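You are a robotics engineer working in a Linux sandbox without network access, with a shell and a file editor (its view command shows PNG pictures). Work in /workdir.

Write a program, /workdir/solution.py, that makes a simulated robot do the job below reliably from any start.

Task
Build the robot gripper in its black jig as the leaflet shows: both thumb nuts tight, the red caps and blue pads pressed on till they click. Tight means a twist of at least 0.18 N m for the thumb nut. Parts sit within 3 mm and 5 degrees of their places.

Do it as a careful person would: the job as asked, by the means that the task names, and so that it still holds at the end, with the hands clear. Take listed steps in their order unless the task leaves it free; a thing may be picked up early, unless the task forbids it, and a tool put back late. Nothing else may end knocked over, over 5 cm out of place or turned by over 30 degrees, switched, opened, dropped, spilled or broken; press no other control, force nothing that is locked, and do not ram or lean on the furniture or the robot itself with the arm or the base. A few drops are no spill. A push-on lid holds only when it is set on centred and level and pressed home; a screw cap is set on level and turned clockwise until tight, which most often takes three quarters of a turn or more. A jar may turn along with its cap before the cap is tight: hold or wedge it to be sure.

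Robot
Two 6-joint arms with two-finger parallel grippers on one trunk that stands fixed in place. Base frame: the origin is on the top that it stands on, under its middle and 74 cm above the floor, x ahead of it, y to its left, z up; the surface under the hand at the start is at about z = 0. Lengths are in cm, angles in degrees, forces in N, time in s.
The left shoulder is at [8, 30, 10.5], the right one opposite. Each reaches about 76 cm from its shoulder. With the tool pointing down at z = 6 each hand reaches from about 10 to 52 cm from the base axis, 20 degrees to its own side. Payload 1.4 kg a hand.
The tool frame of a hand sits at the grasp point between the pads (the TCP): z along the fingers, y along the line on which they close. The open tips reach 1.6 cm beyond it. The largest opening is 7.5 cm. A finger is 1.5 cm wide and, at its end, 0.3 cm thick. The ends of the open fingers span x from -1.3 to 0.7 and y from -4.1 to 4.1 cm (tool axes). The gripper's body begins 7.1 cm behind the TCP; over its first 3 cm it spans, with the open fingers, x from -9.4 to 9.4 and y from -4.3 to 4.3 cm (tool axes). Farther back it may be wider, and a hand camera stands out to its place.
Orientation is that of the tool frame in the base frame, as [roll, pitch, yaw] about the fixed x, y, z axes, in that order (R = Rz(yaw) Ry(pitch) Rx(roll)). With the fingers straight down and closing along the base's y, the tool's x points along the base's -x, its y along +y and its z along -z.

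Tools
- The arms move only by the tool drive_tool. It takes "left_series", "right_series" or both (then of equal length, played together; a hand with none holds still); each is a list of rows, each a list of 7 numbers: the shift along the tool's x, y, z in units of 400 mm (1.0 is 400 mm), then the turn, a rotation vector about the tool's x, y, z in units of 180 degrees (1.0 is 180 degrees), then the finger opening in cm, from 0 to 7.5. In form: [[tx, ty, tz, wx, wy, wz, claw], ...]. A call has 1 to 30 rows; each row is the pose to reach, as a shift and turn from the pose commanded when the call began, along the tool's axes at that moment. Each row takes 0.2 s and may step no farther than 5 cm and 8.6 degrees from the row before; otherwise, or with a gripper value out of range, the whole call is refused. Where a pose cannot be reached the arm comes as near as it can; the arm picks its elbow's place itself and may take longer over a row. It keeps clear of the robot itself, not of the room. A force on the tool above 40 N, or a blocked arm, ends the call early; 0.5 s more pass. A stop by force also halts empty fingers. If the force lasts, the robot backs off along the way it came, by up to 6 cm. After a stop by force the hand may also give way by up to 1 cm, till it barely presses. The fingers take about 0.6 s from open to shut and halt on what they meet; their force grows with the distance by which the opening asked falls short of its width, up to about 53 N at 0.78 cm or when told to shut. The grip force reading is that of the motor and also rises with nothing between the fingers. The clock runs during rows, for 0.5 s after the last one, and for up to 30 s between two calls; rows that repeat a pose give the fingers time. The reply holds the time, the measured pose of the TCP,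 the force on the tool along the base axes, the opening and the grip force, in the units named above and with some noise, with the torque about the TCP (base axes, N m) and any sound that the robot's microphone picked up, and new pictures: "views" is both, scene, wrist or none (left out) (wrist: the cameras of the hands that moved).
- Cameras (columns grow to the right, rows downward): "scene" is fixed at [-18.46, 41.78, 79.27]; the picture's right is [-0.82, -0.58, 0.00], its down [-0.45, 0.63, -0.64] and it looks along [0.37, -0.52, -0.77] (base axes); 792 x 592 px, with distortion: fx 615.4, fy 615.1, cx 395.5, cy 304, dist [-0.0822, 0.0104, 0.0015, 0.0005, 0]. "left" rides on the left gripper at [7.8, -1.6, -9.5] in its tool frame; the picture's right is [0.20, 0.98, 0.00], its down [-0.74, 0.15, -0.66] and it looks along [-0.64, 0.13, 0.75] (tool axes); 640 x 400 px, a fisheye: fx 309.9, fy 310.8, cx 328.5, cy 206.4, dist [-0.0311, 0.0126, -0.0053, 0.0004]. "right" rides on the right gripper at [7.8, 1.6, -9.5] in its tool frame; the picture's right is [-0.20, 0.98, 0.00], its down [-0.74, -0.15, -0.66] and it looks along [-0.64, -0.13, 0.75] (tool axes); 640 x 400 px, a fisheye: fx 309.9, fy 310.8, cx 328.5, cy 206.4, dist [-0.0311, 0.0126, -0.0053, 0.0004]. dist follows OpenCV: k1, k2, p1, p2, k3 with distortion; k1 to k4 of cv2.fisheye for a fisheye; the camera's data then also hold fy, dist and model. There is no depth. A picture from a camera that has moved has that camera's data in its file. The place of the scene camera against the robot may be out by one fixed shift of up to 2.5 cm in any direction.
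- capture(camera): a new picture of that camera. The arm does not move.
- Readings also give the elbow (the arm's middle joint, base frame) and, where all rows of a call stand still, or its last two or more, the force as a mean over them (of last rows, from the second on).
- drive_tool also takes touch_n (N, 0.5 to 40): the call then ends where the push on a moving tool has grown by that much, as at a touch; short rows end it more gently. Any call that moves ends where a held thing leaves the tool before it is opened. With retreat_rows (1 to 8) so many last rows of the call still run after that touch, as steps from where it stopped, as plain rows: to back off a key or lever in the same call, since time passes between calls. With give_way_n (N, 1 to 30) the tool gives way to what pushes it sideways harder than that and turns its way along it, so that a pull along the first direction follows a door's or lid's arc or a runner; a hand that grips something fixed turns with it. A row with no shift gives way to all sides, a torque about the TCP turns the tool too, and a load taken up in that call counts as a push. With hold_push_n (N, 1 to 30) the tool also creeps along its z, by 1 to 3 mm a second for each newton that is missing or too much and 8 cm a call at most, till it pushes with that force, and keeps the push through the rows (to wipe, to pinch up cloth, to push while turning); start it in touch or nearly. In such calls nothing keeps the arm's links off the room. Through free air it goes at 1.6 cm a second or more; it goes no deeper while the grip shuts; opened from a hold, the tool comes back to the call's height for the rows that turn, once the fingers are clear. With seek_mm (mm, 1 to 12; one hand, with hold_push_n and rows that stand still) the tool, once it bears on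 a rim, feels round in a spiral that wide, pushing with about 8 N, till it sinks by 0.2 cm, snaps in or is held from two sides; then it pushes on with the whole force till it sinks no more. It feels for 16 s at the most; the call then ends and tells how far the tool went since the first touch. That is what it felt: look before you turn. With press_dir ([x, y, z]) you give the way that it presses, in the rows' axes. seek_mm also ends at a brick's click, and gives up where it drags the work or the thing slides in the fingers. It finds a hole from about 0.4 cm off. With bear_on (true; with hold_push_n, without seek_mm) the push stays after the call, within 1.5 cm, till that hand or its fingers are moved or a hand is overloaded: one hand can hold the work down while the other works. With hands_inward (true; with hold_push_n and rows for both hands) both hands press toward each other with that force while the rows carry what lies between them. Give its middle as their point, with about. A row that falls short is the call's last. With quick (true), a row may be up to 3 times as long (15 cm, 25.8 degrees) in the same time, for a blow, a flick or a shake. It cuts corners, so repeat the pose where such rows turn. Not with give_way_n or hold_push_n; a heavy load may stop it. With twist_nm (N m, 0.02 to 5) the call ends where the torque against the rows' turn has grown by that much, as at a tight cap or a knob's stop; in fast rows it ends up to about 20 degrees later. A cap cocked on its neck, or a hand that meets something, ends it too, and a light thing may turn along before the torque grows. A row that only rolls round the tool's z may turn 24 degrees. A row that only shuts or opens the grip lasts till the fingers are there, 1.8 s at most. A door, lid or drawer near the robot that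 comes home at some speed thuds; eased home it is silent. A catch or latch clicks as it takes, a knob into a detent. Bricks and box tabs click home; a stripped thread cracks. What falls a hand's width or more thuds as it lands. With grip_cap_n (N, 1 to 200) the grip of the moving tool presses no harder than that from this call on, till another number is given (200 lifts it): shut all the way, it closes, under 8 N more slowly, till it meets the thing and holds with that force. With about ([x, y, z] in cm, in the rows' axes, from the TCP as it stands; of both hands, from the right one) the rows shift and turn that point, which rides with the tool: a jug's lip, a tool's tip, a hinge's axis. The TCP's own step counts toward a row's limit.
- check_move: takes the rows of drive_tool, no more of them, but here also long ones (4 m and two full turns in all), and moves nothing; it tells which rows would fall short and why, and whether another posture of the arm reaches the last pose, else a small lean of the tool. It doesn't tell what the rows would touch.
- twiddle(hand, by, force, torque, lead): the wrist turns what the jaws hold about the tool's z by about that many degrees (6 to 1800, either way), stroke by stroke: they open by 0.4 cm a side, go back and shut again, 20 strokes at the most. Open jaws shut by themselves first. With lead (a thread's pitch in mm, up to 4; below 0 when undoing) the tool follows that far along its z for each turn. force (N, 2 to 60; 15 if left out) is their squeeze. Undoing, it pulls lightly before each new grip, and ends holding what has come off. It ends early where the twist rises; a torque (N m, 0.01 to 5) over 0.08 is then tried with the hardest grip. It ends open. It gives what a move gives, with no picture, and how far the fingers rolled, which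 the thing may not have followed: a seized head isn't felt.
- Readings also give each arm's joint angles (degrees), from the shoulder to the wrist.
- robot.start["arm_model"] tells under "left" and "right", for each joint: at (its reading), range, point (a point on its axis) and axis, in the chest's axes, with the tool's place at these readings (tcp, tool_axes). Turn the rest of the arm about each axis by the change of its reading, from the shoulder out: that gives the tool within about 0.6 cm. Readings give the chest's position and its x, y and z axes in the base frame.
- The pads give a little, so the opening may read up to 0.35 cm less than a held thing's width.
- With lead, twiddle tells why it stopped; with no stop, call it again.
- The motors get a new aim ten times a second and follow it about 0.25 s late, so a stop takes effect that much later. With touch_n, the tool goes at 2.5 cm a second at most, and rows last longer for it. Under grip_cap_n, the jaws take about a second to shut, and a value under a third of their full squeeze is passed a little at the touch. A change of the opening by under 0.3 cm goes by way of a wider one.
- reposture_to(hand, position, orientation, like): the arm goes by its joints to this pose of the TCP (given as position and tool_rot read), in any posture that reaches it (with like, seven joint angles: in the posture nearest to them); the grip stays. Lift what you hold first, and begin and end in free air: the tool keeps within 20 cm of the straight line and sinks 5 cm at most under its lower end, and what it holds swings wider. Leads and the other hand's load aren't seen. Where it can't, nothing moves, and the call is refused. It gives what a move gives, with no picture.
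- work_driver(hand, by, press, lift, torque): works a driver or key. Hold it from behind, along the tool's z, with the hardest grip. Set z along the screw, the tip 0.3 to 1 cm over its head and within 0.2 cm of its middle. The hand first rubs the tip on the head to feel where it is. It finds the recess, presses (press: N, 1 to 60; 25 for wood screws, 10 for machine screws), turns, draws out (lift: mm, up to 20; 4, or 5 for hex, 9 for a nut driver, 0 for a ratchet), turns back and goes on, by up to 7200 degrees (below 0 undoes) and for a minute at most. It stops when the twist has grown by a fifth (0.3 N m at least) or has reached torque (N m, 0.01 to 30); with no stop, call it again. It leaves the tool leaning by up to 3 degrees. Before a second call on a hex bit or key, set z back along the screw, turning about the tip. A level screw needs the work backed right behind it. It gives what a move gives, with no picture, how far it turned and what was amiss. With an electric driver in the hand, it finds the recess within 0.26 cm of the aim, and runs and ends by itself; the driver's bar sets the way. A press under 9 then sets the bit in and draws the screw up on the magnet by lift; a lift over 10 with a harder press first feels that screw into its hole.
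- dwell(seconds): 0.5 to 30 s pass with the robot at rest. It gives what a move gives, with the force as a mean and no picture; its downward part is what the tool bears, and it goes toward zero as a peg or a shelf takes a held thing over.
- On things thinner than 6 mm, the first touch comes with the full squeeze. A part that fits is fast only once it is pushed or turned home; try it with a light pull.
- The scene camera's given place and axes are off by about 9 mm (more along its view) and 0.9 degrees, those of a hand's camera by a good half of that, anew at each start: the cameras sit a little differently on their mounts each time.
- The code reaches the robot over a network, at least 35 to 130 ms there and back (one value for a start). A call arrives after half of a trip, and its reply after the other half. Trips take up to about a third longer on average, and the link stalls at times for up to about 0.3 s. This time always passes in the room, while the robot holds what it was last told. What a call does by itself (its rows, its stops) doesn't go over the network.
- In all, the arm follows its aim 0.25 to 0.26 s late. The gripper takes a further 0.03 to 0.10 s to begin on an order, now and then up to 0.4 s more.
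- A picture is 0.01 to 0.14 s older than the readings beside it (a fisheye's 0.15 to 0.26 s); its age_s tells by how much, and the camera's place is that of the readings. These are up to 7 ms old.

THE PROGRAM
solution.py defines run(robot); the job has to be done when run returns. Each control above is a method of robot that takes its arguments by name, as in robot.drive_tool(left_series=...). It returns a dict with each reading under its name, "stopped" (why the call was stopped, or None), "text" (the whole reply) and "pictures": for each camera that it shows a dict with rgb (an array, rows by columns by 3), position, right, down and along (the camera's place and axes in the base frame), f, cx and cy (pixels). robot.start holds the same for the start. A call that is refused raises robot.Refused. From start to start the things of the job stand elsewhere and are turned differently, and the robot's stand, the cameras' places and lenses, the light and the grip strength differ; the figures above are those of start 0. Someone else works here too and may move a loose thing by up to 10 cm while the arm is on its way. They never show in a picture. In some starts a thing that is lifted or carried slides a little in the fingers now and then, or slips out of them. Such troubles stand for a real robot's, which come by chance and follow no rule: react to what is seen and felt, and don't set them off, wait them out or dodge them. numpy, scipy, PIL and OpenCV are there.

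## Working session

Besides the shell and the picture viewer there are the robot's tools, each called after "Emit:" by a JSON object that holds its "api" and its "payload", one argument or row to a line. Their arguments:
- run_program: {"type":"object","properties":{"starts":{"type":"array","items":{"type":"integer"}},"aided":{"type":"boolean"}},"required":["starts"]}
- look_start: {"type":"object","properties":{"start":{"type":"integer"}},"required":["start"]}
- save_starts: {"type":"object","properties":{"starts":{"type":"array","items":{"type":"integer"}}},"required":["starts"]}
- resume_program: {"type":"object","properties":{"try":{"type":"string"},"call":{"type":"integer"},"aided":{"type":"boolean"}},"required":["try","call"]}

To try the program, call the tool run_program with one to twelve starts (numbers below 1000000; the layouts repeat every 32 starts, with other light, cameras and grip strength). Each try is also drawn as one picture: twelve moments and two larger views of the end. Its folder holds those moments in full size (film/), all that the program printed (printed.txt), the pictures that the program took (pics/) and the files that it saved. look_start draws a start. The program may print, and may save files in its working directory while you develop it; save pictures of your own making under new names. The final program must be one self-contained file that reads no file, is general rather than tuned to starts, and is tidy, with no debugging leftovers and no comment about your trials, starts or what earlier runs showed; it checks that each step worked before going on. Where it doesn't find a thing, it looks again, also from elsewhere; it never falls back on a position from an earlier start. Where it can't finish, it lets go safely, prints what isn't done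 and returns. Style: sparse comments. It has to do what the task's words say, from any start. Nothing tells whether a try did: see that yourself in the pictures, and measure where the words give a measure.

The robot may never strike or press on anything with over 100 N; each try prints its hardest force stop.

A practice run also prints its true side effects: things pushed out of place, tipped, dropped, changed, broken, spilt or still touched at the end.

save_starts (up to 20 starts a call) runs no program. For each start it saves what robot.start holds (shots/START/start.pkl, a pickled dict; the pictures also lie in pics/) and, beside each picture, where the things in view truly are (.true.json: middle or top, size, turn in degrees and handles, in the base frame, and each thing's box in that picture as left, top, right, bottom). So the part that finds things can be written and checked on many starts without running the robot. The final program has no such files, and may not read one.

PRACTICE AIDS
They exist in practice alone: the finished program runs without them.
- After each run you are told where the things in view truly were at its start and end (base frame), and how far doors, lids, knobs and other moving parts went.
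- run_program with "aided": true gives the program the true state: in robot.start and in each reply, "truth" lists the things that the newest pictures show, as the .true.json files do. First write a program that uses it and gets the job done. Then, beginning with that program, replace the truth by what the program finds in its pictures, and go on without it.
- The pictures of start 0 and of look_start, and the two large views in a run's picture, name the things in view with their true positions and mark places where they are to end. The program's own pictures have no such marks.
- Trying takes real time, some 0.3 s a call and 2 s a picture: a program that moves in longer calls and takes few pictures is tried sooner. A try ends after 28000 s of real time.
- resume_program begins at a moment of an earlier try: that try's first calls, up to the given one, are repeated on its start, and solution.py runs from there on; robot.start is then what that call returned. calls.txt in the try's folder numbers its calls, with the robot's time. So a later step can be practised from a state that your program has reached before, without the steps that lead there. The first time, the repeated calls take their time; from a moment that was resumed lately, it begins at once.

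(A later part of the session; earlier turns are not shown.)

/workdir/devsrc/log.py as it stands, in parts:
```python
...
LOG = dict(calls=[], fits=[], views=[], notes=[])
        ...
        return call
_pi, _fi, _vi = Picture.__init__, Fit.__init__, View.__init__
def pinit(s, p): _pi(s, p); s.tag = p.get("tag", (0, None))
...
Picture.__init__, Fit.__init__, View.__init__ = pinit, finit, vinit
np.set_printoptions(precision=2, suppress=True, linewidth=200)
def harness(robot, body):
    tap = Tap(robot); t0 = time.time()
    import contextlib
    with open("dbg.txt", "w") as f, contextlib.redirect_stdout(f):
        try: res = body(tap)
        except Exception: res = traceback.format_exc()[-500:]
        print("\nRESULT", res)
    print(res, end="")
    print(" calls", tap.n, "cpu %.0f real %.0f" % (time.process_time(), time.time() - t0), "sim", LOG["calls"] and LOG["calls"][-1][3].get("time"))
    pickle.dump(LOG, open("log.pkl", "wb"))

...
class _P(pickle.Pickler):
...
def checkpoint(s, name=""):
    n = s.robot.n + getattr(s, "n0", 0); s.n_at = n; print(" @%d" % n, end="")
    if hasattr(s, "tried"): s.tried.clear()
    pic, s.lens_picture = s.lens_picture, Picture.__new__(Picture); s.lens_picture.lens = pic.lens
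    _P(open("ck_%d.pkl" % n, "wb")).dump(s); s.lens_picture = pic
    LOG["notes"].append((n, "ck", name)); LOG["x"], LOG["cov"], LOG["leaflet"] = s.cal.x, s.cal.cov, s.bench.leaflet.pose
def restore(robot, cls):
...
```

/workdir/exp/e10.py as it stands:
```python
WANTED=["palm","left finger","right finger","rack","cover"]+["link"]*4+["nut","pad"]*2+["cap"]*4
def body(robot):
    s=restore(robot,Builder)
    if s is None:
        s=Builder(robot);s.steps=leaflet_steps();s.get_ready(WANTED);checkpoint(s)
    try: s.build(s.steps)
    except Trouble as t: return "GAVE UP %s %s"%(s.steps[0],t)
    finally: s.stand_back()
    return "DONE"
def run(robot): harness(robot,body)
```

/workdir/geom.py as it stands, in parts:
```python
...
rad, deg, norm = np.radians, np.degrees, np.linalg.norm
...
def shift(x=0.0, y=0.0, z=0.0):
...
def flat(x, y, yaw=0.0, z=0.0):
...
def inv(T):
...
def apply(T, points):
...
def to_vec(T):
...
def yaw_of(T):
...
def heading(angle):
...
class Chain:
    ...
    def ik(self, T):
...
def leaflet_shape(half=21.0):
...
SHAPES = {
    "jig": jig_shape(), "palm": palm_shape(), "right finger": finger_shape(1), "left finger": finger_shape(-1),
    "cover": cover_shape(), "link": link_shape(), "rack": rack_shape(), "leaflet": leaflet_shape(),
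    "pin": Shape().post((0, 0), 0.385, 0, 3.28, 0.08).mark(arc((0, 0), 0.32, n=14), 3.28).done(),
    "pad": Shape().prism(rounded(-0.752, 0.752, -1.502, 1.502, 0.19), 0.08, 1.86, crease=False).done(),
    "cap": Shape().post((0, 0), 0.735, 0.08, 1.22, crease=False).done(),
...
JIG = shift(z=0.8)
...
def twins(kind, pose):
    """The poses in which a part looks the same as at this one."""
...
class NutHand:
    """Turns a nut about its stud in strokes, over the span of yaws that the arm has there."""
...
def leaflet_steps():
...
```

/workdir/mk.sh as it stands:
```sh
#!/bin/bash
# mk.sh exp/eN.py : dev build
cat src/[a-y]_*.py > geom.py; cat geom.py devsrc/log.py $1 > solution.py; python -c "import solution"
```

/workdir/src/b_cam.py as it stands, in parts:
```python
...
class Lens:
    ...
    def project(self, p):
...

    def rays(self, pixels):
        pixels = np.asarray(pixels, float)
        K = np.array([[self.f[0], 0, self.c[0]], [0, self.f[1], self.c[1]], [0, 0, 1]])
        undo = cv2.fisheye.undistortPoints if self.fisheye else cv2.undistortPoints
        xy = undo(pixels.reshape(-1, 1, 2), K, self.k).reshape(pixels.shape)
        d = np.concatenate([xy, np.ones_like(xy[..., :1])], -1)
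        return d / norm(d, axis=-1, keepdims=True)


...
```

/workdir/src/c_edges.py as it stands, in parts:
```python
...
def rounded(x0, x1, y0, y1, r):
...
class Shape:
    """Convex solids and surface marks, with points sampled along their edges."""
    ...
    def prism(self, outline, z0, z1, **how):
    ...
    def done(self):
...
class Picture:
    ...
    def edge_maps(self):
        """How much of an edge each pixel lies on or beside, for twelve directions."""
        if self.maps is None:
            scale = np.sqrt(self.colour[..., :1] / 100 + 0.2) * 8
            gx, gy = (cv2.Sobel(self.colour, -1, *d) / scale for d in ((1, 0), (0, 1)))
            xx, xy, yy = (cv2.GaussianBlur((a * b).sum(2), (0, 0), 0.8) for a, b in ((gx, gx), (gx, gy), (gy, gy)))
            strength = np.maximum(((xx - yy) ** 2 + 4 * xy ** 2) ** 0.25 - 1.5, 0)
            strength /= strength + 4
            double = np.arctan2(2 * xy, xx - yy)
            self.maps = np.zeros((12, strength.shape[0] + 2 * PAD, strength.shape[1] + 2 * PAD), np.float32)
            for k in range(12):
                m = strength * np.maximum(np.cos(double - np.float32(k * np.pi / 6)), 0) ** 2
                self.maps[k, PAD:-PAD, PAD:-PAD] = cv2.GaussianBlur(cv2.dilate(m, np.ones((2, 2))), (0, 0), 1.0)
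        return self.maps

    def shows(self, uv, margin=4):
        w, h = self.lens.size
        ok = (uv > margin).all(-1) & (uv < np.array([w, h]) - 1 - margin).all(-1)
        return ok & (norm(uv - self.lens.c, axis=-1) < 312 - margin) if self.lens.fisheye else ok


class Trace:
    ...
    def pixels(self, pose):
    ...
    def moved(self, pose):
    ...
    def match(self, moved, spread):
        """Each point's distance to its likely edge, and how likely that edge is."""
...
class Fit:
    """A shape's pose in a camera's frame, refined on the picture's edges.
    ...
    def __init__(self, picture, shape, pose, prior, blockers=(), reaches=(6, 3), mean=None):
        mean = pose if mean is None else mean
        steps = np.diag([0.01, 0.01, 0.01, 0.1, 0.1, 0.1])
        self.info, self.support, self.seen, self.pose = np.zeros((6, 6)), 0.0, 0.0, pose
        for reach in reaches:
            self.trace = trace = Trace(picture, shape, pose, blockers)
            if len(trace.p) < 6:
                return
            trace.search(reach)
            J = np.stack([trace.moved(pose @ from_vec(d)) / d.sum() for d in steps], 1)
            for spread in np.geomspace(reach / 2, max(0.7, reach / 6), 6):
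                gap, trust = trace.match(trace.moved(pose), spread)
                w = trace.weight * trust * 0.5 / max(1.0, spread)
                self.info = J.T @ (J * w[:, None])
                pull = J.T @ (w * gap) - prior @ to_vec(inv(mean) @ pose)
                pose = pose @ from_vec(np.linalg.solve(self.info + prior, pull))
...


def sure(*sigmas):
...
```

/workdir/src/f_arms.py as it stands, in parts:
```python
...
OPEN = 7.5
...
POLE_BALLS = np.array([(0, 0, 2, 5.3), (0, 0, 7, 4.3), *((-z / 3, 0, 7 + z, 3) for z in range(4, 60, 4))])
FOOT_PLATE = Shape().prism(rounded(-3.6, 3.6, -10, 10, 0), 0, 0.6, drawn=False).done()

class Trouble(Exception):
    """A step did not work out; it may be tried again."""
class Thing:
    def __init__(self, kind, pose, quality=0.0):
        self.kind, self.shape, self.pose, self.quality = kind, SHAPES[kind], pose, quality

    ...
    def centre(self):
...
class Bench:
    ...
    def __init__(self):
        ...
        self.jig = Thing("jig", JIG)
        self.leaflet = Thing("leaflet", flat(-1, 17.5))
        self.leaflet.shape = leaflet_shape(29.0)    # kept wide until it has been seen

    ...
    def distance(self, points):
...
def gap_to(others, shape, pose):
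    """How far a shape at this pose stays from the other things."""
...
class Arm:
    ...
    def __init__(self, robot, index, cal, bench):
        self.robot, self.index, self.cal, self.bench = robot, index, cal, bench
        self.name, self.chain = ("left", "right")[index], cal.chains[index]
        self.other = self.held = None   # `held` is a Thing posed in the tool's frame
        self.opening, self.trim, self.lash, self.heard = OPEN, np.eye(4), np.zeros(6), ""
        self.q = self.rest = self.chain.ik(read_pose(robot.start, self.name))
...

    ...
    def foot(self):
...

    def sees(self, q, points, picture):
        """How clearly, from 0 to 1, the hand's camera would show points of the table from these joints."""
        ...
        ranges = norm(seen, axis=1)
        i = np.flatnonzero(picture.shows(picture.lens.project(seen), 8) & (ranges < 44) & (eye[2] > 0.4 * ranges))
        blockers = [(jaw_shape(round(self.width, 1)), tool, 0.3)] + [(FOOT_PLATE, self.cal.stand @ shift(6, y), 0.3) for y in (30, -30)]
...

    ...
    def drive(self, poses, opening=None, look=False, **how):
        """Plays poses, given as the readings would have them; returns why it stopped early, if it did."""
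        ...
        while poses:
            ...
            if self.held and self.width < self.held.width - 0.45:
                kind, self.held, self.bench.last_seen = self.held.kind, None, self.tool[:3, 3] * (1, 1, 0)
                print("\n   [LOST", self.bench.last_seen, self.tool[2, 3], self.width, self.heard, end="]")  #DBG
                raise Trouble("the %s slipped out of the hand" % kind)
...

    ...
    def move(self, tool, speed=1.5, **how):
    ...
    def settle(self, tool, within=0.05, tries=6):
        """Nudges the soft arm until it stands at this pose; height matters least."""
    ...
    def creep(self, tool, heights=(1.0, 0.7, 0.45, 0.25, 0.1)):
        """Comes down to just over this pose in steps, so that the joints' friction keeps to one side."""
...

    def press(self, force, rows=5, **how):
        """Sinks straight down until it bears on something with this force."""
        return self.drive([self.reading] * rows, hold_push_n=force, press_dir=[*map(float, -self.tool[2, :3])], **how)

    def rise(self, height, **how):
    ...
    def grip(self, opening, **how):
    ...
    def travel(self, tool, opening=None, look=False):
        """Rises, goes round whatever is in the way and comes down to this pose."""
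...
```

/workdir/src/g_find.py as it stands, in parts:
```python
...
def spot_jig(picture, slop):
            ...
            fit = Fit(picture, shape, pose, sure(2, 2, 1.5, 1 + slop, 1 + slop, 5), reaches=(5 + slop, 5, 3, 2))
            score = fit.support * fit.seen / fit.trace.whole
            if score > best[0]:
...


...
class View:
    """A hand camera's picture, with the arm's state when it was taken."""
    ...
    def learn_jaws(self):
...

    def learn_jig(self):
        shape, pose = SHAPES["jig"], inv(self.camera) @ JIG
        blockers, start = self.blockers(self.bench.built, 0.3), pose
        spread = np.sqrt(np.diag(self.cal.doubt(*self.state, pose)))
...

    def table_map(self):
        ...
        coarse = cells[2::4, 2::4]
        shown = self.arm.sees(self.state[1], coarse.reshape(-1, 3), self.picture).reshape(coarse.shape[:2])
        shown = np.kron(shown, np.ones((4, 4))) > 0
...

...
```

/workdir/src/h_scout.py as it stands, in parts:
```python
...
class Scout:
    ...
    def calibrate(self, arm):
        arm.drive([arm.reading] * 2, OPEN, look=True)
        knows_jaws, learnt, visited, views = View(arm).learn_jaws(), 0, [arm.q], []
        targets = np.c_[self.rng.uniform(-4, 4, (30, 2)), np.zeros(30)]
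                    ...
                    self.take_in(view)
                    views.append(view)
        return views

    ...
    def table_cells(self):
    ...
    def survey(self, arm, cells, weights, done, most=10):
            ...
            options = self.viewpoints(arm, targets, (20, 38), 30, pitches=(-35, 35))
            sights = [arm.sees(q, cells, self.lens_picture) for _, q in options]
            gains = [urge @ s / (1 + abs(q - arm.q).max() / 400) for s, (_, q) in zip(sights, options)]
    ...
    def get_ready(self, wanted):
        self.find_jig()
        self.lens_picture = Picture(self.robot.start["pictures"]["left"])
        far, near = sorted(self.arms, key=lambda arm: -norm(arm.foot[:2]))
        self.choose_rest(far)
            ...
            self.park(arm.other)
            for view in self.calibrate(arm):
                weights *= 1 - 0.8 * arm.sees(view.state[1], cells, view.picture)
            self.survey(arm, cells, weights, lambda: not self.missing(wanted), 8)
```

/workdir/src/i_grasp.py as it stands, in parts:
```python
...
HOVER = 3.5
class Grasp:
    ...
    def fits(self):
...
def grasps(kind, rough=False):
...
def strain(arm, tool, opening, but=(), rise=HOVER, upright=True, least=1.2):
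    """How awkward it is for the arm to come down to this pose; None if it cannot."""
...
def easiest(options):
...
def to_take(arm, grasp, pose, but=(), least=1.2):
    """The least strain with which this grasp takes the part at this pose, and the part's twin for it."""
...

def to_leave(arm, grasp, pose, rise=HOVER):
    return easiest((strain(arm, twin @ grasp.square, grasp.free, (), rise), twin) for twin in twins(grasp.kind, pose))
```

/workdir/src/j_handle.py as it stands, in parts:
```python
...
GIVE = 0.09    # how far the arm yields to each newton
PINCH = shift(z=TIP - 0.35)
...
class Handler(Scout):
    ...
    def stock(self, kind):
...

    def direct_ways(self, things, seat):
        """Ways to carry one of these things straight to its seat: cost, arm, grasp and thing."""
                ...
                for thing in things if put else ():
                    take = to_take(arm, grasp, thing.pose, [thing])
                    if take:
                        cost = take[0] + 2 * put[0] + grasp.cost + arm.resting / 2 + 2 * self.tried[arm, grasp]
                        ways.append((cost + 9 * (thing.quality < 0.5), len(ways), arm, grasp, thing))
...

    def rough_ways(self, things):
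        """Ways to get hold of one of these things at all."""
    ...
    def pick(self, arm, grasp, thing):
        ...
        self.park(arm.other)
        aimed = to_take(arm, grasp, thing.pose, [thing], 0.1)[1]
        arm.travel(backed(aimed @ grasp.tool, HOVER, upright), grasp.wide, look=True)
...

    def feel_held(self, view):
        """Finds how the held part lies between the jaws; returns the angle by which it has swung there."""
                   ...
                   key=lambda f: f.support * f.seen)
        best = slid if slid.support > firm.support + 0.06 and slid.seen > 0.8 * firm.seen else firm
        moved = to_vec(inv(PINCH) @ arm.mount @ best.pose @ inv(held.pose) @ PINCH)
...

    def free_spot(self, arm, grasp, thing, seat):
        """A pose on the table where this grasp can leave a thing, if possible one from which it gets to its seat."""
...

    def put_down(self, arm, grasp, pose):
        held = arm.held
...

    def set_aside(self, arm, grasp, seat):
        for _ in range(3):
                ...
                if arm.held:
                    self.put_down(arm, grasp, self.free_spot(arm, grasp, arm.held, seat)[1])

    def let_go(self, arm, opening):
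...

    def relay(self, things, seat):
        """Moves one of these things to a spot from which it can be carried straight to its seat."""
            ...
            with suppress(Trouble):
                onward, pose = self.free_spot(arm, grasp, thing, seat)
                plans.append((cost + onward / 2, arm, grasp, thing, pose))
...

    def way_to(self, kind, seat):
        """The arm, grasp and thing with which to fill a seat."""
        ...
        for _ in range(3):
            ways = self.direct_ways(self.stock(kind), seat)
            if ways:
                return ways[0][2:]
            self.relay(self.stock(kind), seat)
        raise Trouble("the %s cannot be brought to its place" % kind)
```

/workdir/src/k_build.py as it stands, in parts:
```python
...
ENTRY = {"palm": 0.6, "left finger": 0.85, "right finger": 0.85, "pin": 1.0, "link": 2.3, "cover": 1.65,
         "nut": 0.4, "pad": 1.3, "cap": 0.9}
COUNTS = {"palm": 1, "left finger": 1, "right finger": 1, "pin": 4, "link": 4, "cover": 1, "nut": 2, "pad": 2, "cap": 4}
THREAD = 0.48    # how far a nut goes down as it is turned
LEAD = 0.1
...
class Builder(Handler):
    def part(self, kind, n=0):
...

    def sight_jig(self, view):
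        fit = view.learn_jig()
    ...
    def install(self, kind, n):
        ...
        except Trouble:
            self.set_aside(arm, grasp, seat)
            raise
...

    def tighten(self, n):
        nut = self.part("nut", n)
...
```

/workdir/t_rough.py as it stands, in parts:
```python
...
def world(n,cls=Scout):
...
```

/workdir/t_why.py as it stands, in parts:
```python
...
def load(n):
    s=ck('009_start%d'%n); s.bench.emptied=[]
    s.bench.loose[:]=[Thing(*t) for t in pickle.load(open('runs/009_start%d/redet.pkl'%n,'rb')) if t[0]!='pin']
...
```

View /workdir/v/a.png

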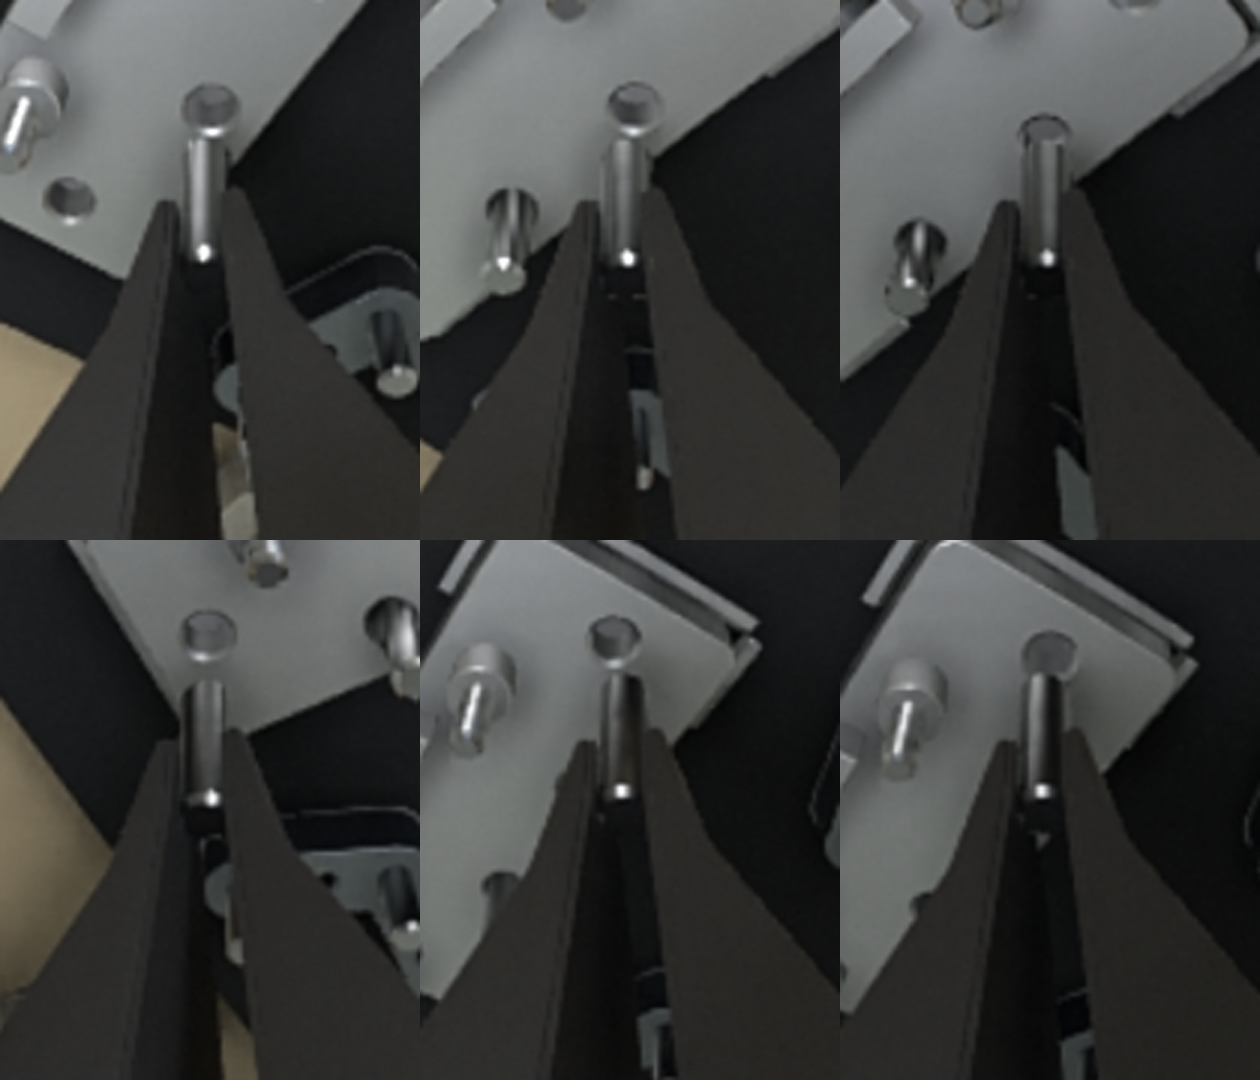

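```bash
cd /workdir && rm -rf src_bak1 && cp -r src src_bak1 && python - <<'EOF'
import re
def sub(fn,a,b,cnt=1):
    s=open(fn).read(); assert a in s,(fn,a); open(fn,'w').write(s.replace(a,b) if cnt==0 else s.replace(a,b,cnt))
# lens.shows
sub('src/c_edges.py','''    def shows(self, uv, margin=4):
        w, h = self.lens.size
        ok = (uv > margin).all(-1) & (uv < np.array([w, h]) - 1 - margin).all(-1)
        return ok & (norm(uv - self.lens.c, axis=-1) < 312 - margin) if self.lens.fisheye else ok

''','')
sub('src/c_edges.py','''        return self.maps


class Trace''','''        return self.maps


class Trace''') if False else None
sub('src/b_cam.py','''    def rays(self, pixels):''','''    def shows(self, uv, margin=4):
        ok = (uv > margin).all(-1) & (uv < np.array(self.size) - 1 - margin).all(-1)
        return ok & (norm(uv - self.c, axis=-1) < 312 - margin) if self.fisheye else ok

    def rays(self, pixels):''')
sub('src/c_edges.py','picture.shows(','picture.lens.shows(',0)
sub('src/g_find.py','picture.shows(','picture.lens.shows(',0)
sub('src/c_edges.py','''            self.trace = trace = Trace(picture, shape, pose, blockers)
''','''            trace = Trace(picture, shape, pose, blockers)
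            self.whole = trace.whole + 1e-9
''')
sub('src/g_find.py','fit.trace.whole','fit.whole',0)
sub('src/f_arms.py','Shape().prism(rounded(-3.6, 3.6, -10, 10, 0), 0, 0.6, drawn=False).done()','Shape(0.6).prism(rounded(-3.6, 3.6, -10, 10, 0), 0, 0.6).done()')
sub('src/f_arms.py','def sees(self, q, points, picture):','def sees(self, q, points):')
sub('src/f_arms.py','picture.shows(picture.lens.project(seen), 8)','self.lens.shows(self.lens.project(seen), 8)')
sub('src/f_arms.py','''cal.chains[index]
''','''cal.chains[index]
        self.lens = Lens(robot.start["pictures"][self.name])
''')
sub('src/f_arms.py','''    def __init__(self, kind, pose, quality=0.0):
        self.kind, self.shape, self.pose, self.quality = kind, SHAPES[kind], pose, quality''','''    def __init__(self, kind, pose, quality=0.0, shape=None):
        self.kind, self.shape, self.pose, self.quality = kind, shape or SHAPES[kind], pose, quality''')
sub('src/f_arms.py','''        self.leaflet = Thing("leaflet", flat(-1, 17.5))
        self.leaflet.shape = leaflet_shape(29.0)    # kept wide until it has been seen''','''        self.leaflet = Thing("leaflet", flat(-1, 17.5), shape=leaflet_shape(29.0))    # kept wide until it has been seen''')
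sub('src/g_find.py','coarse.reshape(-1, 3), self.picture)','coarse.reshape(-1, 3))')
sub('src/h_scout.py','arm.sees(q, cells, self.lens_picture)','arm.sees(q, cells)')
sub('src/h_scout.py','''        self.lens_picture = Picture(self.robot.start["pictures"]["left"])
''','')
sub('src/h_scout.py','''            for view in self.calibrate(arm):
                weights *= 1 - 0.8 * arm.sees(view.state[1], cells, view.picture)''','''            for q in self.calibrate(arm):
                weights *= 1 - 0.8 * arm.sees(q, cells)''')
sub('src/h_scout.py','''        arm.drive([arm.reading] * 2, OPEN, look=True)
        knows_jaws, learnt, visited, views = View(arm).learn_jaws(), 0, [arm.q], []''','''        """Looks at the jig from varied postures; returns those in which it looked for parts too."""
        arm.drive([arm.reading] * 2, OPEN, look=True)
        knows_jaws, learnt, visited, searched = View(arm).learn_jaws(), 0, [arm.q], []''')
sub('src/h_scout.py','''                    views.append(view)
        return views''','''                    searched.append(arm.q)
        return searched''')
# where a lost part left the hand
sub('src/f_arms.py','''                kind, self.held, self.bench.last_seen = self.held.kind, None, self.tool[:3, 3] * (1, 1, 0)
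''','''                row = np.argmin([norm(to_vec(inv(T) @ self.reading)) for T in part])
                earlier = self.cal.tool(self.index, self.chain.ik(part[max(row - 4, 0)]), self.lash)
                kind, self.held, self.bench.last_seen = self.held.kind, None, earlier[:3, 3] * (1, 1, 0)
''')
sub('src/f_arms.py','''    def press(self, force, rows=5, **how):
        """Sinks straight down until it bears on something with this force."""
        return self.drive([self.reading] * rows, hold_push_n=force, press_dir=[*map(float, -self.tool[2, :3])], **how)
''','''    def press(self, force, rows=5, wiggle=0.0):
        """Sinks straight down until it bears on something with this force, circling if asked to."""
        t = np.linspace(0, 1, rows)
        circling = wiggle * np.interp(t, (0, 0.1, 0.8, 0.95), (0, 0.6, 1, 0)) * heading(3 * 360 * t)
        return self.drive([shift(*xy) @ self.reading for xy in circling.T], hold_push_n=force,
                          press_dir=[*map(float, -self.tool[2, :3])])
''')
sub('src/g_find.py','''    def learn_jig(self):
        shape, pose = SHAPES["jig"], inv(self.camera) @ JIG
        blockers, start = self.blockers(self.bench.built, 0.3), pose''','''    def learn_jig(self, on_it=()):
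        shape, pose = SHAPES["jig"], inv(self.camera) @ JIG
        blockers, start = self.blockers([*self.bench.built, *on_it], 0.3), pose''')
s=open('src/j_handle.py').read()
a=s.index('    def direct_ways'); b=s.index('    def rough_ways')
s=s[:a]+'''    def seatings(self, kind, seat):
        """The arms and grasps with which a part can be left at this seat, the easiest first."""
        found = [(2 * put[0] + grasp.cost, arm, grasp) for grasp, arm in product(grasps(kind), self.arms)
                 if grasp.fits() and (put := to_leave(arm, grasp, seat))]
        return sorted(found, key=lambda way: way[0])

    def direct_ways(self, things, seatings):
        """Ways to carry one of these things straight to its seat: cost, arm, grasp and thing."""
        ways = []
        for cost, arm, grasp in seatings:
            if ways and min(ways)[0] < cost + 1.5:
                break
            for thing in things:
                take = to_take(arm, grasp, thing.pose, [thing])
                if take:
                    extra = arm.resting / 2 + 2 * self.tried[arm, grasp] + 9 * (thing.quality < 0.5)
                    ways.append((cost + take[0] + extra, len(ways), arm, grasp, thing))
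        return sorted(ways)

'''+s[b:]
a=s.index('    def free_spot'); b=s.index('    def put_down')
s=s[:a]+'''    def free_spot(self, arm, grasp, thing, origin, seatings):
        """A pose on the table where this grasp can leave a thing, if possible one from which it gets to its seat."""
        cells, others = self.table_cells(), [t for t in self.bench.loose if t is not thing] + [self.bench.jig]
        others += [Thing("foot", self.cal.stand @ shift(6, y), shape=FOOT_PLATE) for y in (30, -30)]
        free = np.min([t.shape.distance(apply(inv(t.pose), cells)) for t in others] + [self.bench.distance(cells) - 3], 0)
        spots = cells[(free > min(thing.shape.radius, 4) + 1) & (cells[:, 1] > -25)]
        awkward = np.maximum(abs(cdist(spots[:, :2], [a.foot[:2] for a in self.arms]) - 30) - 8, 0)
        awkward = awkward[:, arm.index] + awkward[:, [a.index for _, a, _ in seatings[:9]]].min(1)
        order = np.argsort(awkward + 0.3 * norm(spots - origin, axis=1) + self.rng.uniform(0, 6, len(spots)))
        options = []
        for spot in spots[np.r_[np.repeat(order[:40], 4), order[40:160]]]:
            pose = flat(*spot[:2], self.rng.uniform(0, 360)) @ shift(*-thing.shape.centre[:2])
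            near = [t for t in others if norm(t.centre - spot) < t.shape.radius + thing.shape.radius + 3]
            put = gap_to(near, thing.shape, pose) > 1.6 and to_leave(arm, grasp, pose, but=[thing])
            if put:
                ways = self.direct_ways([Thing(thing.kind, pose, 1.0)], seatings, thing)
                options.append((put[0] + (ways[0][0] if ways else 99), put[1]))
                if sum(cost < 99 for cost, _ in options) > 5:
                    break
        if not options:
            raise Trouble("no free spot for the %s" % thing.kind)
        return easiest(options)

'''+s[b:]
s=s.replace('def direct_ways(self, things, seatings):','def direct_ways(self, things, seatings, gone=None):').replace('take = to_take(arm, grasp, thing.pose, [thing])\n                if take:\n                    extra','take = to_take(arm, grasp, thing.pose, [thing, gone])\n                if take:\n                    extra')
s=s.replace('''    def set_aside(self, arm, grasp, seat):''','''    def set_aside(self, arm, grasp, seatings):''').replace('self.free_spot(arm, grasp, arm.held, seat)[1]','self.free_spot(arm, grasp, arm.held, arm.tool[:3, 3], seatings)[1]')
s=s.replace('def relay(self, things, seat):','def relay(self, things, seatings):').replace('self.free_spot(arm, grasp, thing, seat)','self.free_spot(arm, grasp, thing, thing.centre, seatings)').replace('self.set_aside(arm, grasp, seat)','self.set_aside(arm, grasp, seatings)')
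s=s.replace('def way_to(self, kind, seat):','def way_to(self, kind, seatings):').replace('self.direct_ways(self.stock(kind), seat)','self.direct_ways(self.stock(kind), seatings)').replace('self.relay(self.stock(kind), seat)','self.relay(self.stock(kind), seatings)')
s=s.replace('best = slid if slid.support > firm.support + 0.06 and','best = slid if slid.support > firm.support + margin and').replace('def feel_held(self, view):','def feel_held(self, view, margin=0.06):')
open('src/j_handle.py','w').write(s)
sub('src/i_grasp.py','''def to_leave(arm, grasp, pose, rise=HOVER):
    return easiest((strain(arm, twin @ grasp.square, grasp.free, (), rise), twin)''','''def to_leave(arm, grasp, pose, but=()):
    return easiest((strain(arm, twin @ grasp.square, grasp.free, but), twin)''')
s=open('src/k_build.py').read()
a=s.index('    def sight_jig'); b=s.index('    def tighten')
s=s[:a]+'''    def sight_jig(self, view, on_it=()):
        fit = view.learn_jig(on_it)
        view.arm.trim = JIG @ inv(view.camera @ fit.pose) if fit else np.eye(4)
        print(" jig %.2f" % fit.support if fit else " NOJIG", end="")  #DBG

    def push_home(self, arm, tool):
        """Presses the held part onto its seat, wiggling it if it catches; returns whether it went home."""
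        kind, arm.heard = arm.held.kind, ""
        snaps = kind in ("pad", "cap")
        pushes = SNAP_PUSHES if snaps else PUSHES
        for force, wiggle, leeway in pushes:
            rows = 30 if wiggle else int(6 + 3 * np.clip(arm.tool[2, 3] - tool[2, 3], 0, 3))
            stop = arm.press(force, rows, wiggle)
            print(" %d/%.1f" % (force, wiggle), arm.tool[:3, 3] - tool[:3, 3], arm.heard, end="")  #DBG
            home = snaps and "snap" in arm.heard or arm.tool[2, 3] - tool[2, 3] < leeway * min(1 + ENTRY[kind] / 3, 1.5)
            if home or stop:
                break
        arm.rise(GIVE * (force - 1) * (not stop))
        return home

    def insert(self, arm, grasp, seat):
        """Brings the held part into its seat; returns the tool's pose there."""
        held, entry = arm.held, ENTRY[arm.held.kind]
        hover = entry + 1.1 + held.shape.radius / 5
        aimed = to_leave(arm, grasp, seat)[1]
        arm.travel(shift(z=hover) @ aimed @ inv(held.pose), look=True)
        for attempt in range(4):
            view = View(arm)
            swung = self.feel_held(view, 0.16 if held.kind == "pin" and not attempt else 0.06)
            self.sight_jig(view)
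            tool = aimed @ inv(held.pose)
            if not strain(arm, tool, grasp.free, (), hover, True, 0.3):
                raise Trouble("the %s lies askew in the hand" % held.kind)
            if abs(swung) < 5 or attempt > 1:
                arm.creep(shift(z=entry) @ tool)
                if self.push_home(arm, tool):
                    return tool
                arm.rise(hover - (arm.tool[2, 3] - tool[2, 3]))
            arm.move(shift(z=hover) @ tool, look=True)
        raise Trouble("the %s does not go into its place" % held.kind)

    def inspect(self, view, thing):
        """Notes just how a part lies in or over its seat; returns whether it is home."""
        self.sight_jig(view, [thing])
        camera, blockers = view.arm.trim @ view.camera, view.blockers(self.bench.built, 0.05)
        seen, long = inv(camera) @ thing.pose, thing.shape.radius > 3
        home = Fit(view.picture, thing.shape, seen, sure(0.12, 0.12, 0.03, 0.4, 0.4, 1.6), blockers, (6, 3, 2))
        prior = sure(0.3, 0.3, 0.4, 5, 5, 4) if long else sure(0.08, 0.08, 0.4, 2, 2, 2)
        off = max((Fit(view.picture, thing.shape, seen @ shift(z=z * ENTRY[thing.kind]), prior, blockers, (8, 5, 3, 2))
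                   for z in (0.2, 0.5, 1)), key=lambda fit: fit.support)
        good = home.support > max(0.45, off.support - 0.1)
        print(" check %.2f %.2f %.0f" % (home.support, off.support, home.seen), to_vec(inv(seen) @ home.pose)[[0, 1, 5]], "" if good else to_vec(inv(seen) @ off.pose), end="")  #DBG
        pose = camera @ (home if good else off).pose
        thing.pose = flat(*pose[:2, 3], yaw_of(pose), thing.pose[2, 3]) if good else pose
        return good

    def take_back(self, arm, held, tool):
        """Grips a part again that has not gone home, and lifts it off."""
        arm.settle(shift(z=2) @ tool, 0.12)
        arm.settle(tool, 0.1, 4)
        arm.grip(0)
        if abs(arm.width - held.width) > 0.35:
            self.let_go(arm, held.width + 0.9)
            raise Trouble("the jaws missed the %s" % held.kind)
        arm.held = held
        arm.rise(ENTRY[held.kind] + 1.5)

    def install(self, kind, n):
        seat = self.seat(kind, n)
        seatings = self.seatings(kind, seat)
        if not seatings:
            raise Trouble("the place of the %s is out of reach" % kind)
        arm, grasp, thing = self.way_to(kind, seatings)
        try:
            self.pick(arm, grasp, thing)
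            for attempt in range(3):
                tool, held, thing = self.insert(arm, grasp, seat), arm.held, Thing(kind, seat)
                arm.held = None
                arm.grip(grasp.free)
                arm.move(shift(z=HOVER) @ tool, look=True)
                if self.inspect(View(arm), thing) or "snap" in arm.heard or attempt == 2:
                    thing.pose = thing.pose if abs(thing.pose[2, 3] - seat[2, 3]) < 1e-6 else seat
                    return self.bench.built.append(thing)
                pinch = apply(inv(seat) @ tool, PINCH[:3, 3])
                self.take_back(arm, held, shift(*apply(thing.pose, pinch) - apply(seat, pinch)) @ tool)
        except Trouble:
            self.set_aside(arm, grasp, seatings)
            raise

'''+s[b:]
s=s.replace('''THREAD = 0.48 ''','''# Pushes tried in turn: force, wiggle, and how high a part may then stand and yet be home.
PUSHES = (4, 0, 0.11), (3, 0.5, 0.13), (12, 0, 0.18), (4, 0.8, 0.22)
SNAP_PUSHES = (4, 0, -9), (12, 0, -9), (6, 0.5, -9), (16, 0, -9), (6, 0.8, -9), (22, 0, 0.1)
THREAD = 0.48 ''')
open('src/k_build.py','w').write(s)
s=open('devsrc/log.py').read()
a=s.index('_pi, _fi'); b=s.index('np.set_printoptions')
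s=s[:a]+'''_pi, _ti, _ts, _vi = Picture.__init__, Trace.__init__, Trace.support, View.__init__
def pinit(s, p): _pi(s, p); s.tag = p.get("tag", (0, None))
def tinit(s, picture, shape, *a, **k): _ti(s, picture, shape, *a, **k); s.shape = shape
def tsup(t, pose):
    v = _ts(t, pose); kind = next((n for n, x in SHAPES.items() if x is t.shape), "jaws")
    LOG["fits"].append((t.picture.tag, kind, pose, v, t.weight.sum(), t.pixels(pose).astype(np.float16), t.match(t.moved(pose), 0.8)[1].astype(np.float16)))
    return v
def vinit(s, arm):
    _vi(s, arm); LOG["views"].append((s.picture.tag, s.state, arm.width, s.cal.x.copy(), arm.held and (arm.held.kind, arm.held.pose)))
Picture.__init__, Trace.__init__, Trace.support, View.__init__ = pinit, tinit, tsup, vinit
'''+s[b:]
s=s.replace('''    pic, s.lens_picture = s.lens_picture, Picture.__new__(Picture); s.lens_picture.lens = pic.lens
    _P(open("ck_%d.pkl" % n, "wb")).dump(s); s.lens_picture = pic
''','''    _P(open("ck_%d.pkl" % n, "wb")).dump(s); sys.stdout.flush()
''').replace('res = traceback.format_exc()[-500:]','traceback.print_exc(file=sys.stdout); res = "CRASH " + traceback.format_exc()[-100:]').replace('with open("dbg.txt", "w") as f','cv2.setNumThreads(1)\n    with open("dbg.txt", "w") as f').replace('print(" calls", tap.n,','import resource; print(" mem", resource.getrusage(0).ru_maxrss // 1024, "calls", tap.n,')
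open('devsrc/log.py','w').write(s)
EOF
sed -n '/^class Picture/,/^class Trace/p' src/c_edges.py | tail -6; ./mk.sh exp/e10.py; python -c "
import numpy; numpy.show_config()" | grep -i -A3 '"blas"' | head; env | grep -i thread
```

```text
                m = strength * np.maximum(np.cos(double - np.float32(k * np.pi / 6)), 0) ** 2
                self.maps[k, PAD:-PAD, PAD:-PAD] = cv2.GaussianBlur(cv2.dilate(m, np.ones((2, 2))), (0, 0), 1.0)
        return self.maps


class Trace:
    "blas": {
      "name": "scipy-openblas",
      "found": true,
      "version": "0.3.30",
numpy/__config__.py:155: UserWarning: Install `pyyaml` for better output
  warnings.warn("Install `pyyaml` for better output", stacklevel=1)
```

```bash
cd /workdir && cat > t_seat.py <<'EOF'
import os; os.environ['OPENBLAS_NUM_THREADS']='1'
from t_rough import *
for n in map(int,sys.argv[1:]):
    try: s=world(n,Builder)
    except Exception as e: print(n,'nojig'); continue
    s.bench.loose[:]=[]; out=[]
    if s.bench.leaflet.quality==0: s.bench.leaflet=Thing('leaflet',flat(-1,19))
    for kind,k in leaflet_steps():
        if kind=='tight nut':
            out.append(('T',max(int(h.first-h.last) for h in (NutHand(a,s.part('nut',k)) for a in s.arms)))); continue
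        seat=s.seat(kind,k); w=s.seatings(kind,seat)
        if len(w)<3 or w[0][0]>7: out.append((kind,k,len(w),w and round(float(w[0][0]),1)))
        s.bench.built.append(Thing(kind,seat))
    print(n,[a.foot[:2].round().astype(int).tolist() for a in s.arms],out,flush=True)
EOF
(python t_seat.py $(seq 0 15) > v/d1.txt 2>&1 &); python t_seat.py $(seq 16 31); sleep 8; cat v/d1.txt
```

```text
16 nojig
17 [[-52, -28], [8, -28]] [('T', 205), ('T', 205)]
18 [[-57, -29], [3, -28]] [('T', 205), ('T', 205)]
19 [[-64, -27], [-4, -26]] [('T', 205), ('T', 205)]
20 [[-44, -28], [16, -28]] [('T', 205), ('T', 205)]
21 [[-36, -30], [24, -31]] [('T', 205), ('T', 205)]
22 [[-42, -28], [18, -28]] [('T', 205), ('T', 205)]
23 [[-26, -26], [34, -26]] [('T', 205), ('T', 205)]
24 [[-25, -28], [35, -28]] [('T', 205), ('T', 205)]
25 [[-35, -27], [25, -25]] [('T', 205), ('T', 205)]
26 [[-45, -26], [15, -26]] [('T', 205), ('T', 205)]
27 [[-25, -30], [35, -30]] [('T', 205), ('T', 205)]
28 [[-34, -26], [26, -27]] [('T', 205), ('T', 205)]
29 [[-26, -28], [34, -28]] [('T', 205), ('T', 205)]
30 [[-45, -27], [15, -27]] [('T', 205), ('T', 205)]
31 [[-27, -28], [33, -27]] [('T', 205), ('T', 205)]
0 [[-41, -22], [19, -22]] [('T', 205), ('T', 205)]
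1 [[-53, -29], [7, -29]] [('T', 205), ('T', 205)]
2 [[-54, -29], [6, -30]] [('T', 205), ('T', 205)]
3 [[-23, -26], [37, -26]] [('T', 205), ('T', 205)]
4 [[-33, -26], [27, -26]] [('T', 205), ('T', 205)]
5 [[-55, -26], [5, -27]] [('T', 205), ('T', 205)]
6 [[-40, -28], [20, -28]] [('T', 205), ('T', 205)]
7 [[-67, -28], [-7, -28]] [('T', 205), ('T', 205)]
8 [[-65, -29], [-5, -29]] [('T', 205), ('T', 205)]
9 [[-36, -28], [24, -28]] [('T', 205), ('T', 205)]
10 [[-16, 10], [-59, -33]] [('T', 205), ('T', 205)]
11 [[-41, -28], [19, -28]] [('T', 205), ('T', 205)]
12 [[-35, -30], [25, -31]] [('T', 205), ('T', 205)]
13 [[-42, -27], [18, -27]] [('T', 205), ('T', 205)]
14 [[-27, -28], [33, -27]] [('T', 205), ('T', 205)]
15 [[-24, -28], [36, -27]] [('T', 205), ('T', 205)]
```

```bash
cd /workdir && cat > t_l10.py <<'EOF'
from dry import *
s=load(10); s.__class__=Dry
print(s.bench.leaflet.pose[:2,3],yaw_of(s.bench.leaflet.pose),s.bench.leaflet.quality,[ (a.foot,a.rest) for a in s.arms])
for kind,k in leaflet_steps():
    if kind=='tight nut': continue
    seat=s.seat(kind,k); w=s.seatings(kind,seat); print(kind,k,len(w),w and round(w[0][0],1),end=' | ')
    if not w:
        for a in s.arms:
            print('\n',a.name,sorted(((why(a,tw@g.square,g.free,[])+(g.pitch,)) for g in grasps(kind) for tw in twins(kind,seat)),reverse=True)[:5])
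    s.bench.built.append(Thing(kind,seat))
EOF
python t_l10.py
```

```text
[-1.2  19.55] 0.0 0.5506773574011838 [(array([-14.08,   9.35,  10.39]), array([-165.,  -20.,  100.,   80.,    0.,    0.])), (array([-55.79, -34.4 ,   9.91]), array([ -8., -20., 100.,  80.,   0.,   0.]))]
palm 0 29 2.8 | left finger 0 4 5.4 | right finger 0 25 2.9 | pin 0 7 2.7 | pin 1 7 2.7 | pin 2 7 2.7 | pin 3 7 2.9 | link 0 42 2.7 | link 1 8 5.8 | link 2 42 2.8 | link 3 0 [] | 
 left [(np.float64(100.89302407201703), 'self0.9/2', -15), (np.float64(100.89302407201703), 'self0.9/2', -15), (np.float64(100.81863752962381), 'gap0.8/0', -8), (np.float64(100.81863752962381), 'gap0.8/0', -8), (np.float64(100.50822337653435), 'gap0.5/0', -15)]

 right [(-92.5, 'ik-90', 30), (-92.5, 'ik-90', 30), (-92.5, 'ik-90', 30), (-92.5, 'ik-90', 30), (-92.5, 'ik-90', 30)]
cover 0 24 3.0 | nut 0 7 2.9 | nut 1 7 3.0 | pad 0 12 2.8 | pad 1 0 [] | 
 left [(np.float64(100.8906262963942), 'self0.9/10', -15), (np.float64(100.8906262963942), 'self0.9/10', -15), (np.float64(100.45214199705586), 'self0.5/10', -8), (np.float64(100.45214199705586), 'self0.5/10', -8), (np.float64(100.04253660109458), 'self0.0/10', 0)]

 right [(-92.5, 'ik-90', 30), (-92.5, 'ik-90', 30), (-92.5, 'ik-90', 30), (-92.5, 'ik-90', 30), (-92.5, 'ik-90', 22)]
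cap 0 7 2.9 | cap 1 7 3.4 | cap 2 7 2.9 | cap 3 4 4.6 | 
```

```bash
cd /workdir && cat > sub.py <<'EOF'
def sub(fn,a,b,cnt=1):
    fn='/workdir/src/'+fn if '/' not in fn else fn
    s=open(fn).read(); assert a in s,(fn,a); assert cnt==0 or s.count(a)==1,(fn,a,s.count(a)); open(fn,'w').write(s.replace(a,b))
def between(fn,a,b,new):
    fn='/workdir/src/'+fn if '/' not in fn else fn
    s=open(fn).read(); i=s.index(a); j=s.index(b,i) if b else len(s); open(fn,'w').write(s[:i]+new+s[j:])
EOF
python - <<'EOF'
from sub import *
between('j_handle.py','        found = [(2 * put[0]','    def direct_ways','''        for least in (1.2, 0.5, 0.1):
            found = [(2 * put[0] + grasp.cost, arm, grasp) for grasp, arm in product(grasps(kind), self.arms)
                     if grasp.fits() and (put := to_leave(arm, grasp, seat, (), least))]
            if found:
                return sorted(found, key=lambda way: way[0])
        raise Trouble("the place of the %s is out of reach" % kind)

''')
sub('i_grasp.py','''def to_leave(arm, grasp, pose, but=()):
    return easiest((strain(arm, twin @ grasp.square, grasp.free, but), twin) for twin in twins(grasp.kind, pose))''','''def to_leave(arm, grasp, pose, but=(), least=1.2):
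    return easiest((strain(arm, twin @ grasp.square, grasp.free, but, HOVER, True, least), twin)
                   for twin in twins(grasp.kind, pose))


def twin_of(way):
    if way is None:
        raise Trouble("there is no room for the hand")
    return way[1]''')
sub('j_handle.py','aimed = to_take(arm, grasp, thing.pose, [thing], 0.1)[1]','aimed = twin_of(to_take(arm, grasp, thing.pose, [thing], 0.05))')
sub('k_build.py','aimed = to_leave(arm, grasp, seat)[1]','aimed = twin_of(to_leave(arm, grasp, seat, (), 0.05))')
sub('k_build.py','if not strain(arm, tool, grasp.free, (), hover, True, 0.3):','if not strain(arm, tool, grasp.free, (), hover, True, 0.02):')
sub('k_build.py','''        if not seatings:
            raise Trouble("the place of the %s is out of reach" % kind)
''','')
sub('/workdir/t_why.py','s.bench.emptied=[]','s.bench.emptied=[]; s.bench.last_seen=np.zeros(3)')
EOF
./mk.sh exp/e10.py; python dry.py 10
```

```text
10 left [] relays 5 spans [[205, 0], [205, 0]] calls 477 rows 2058 cpu 23 []
```

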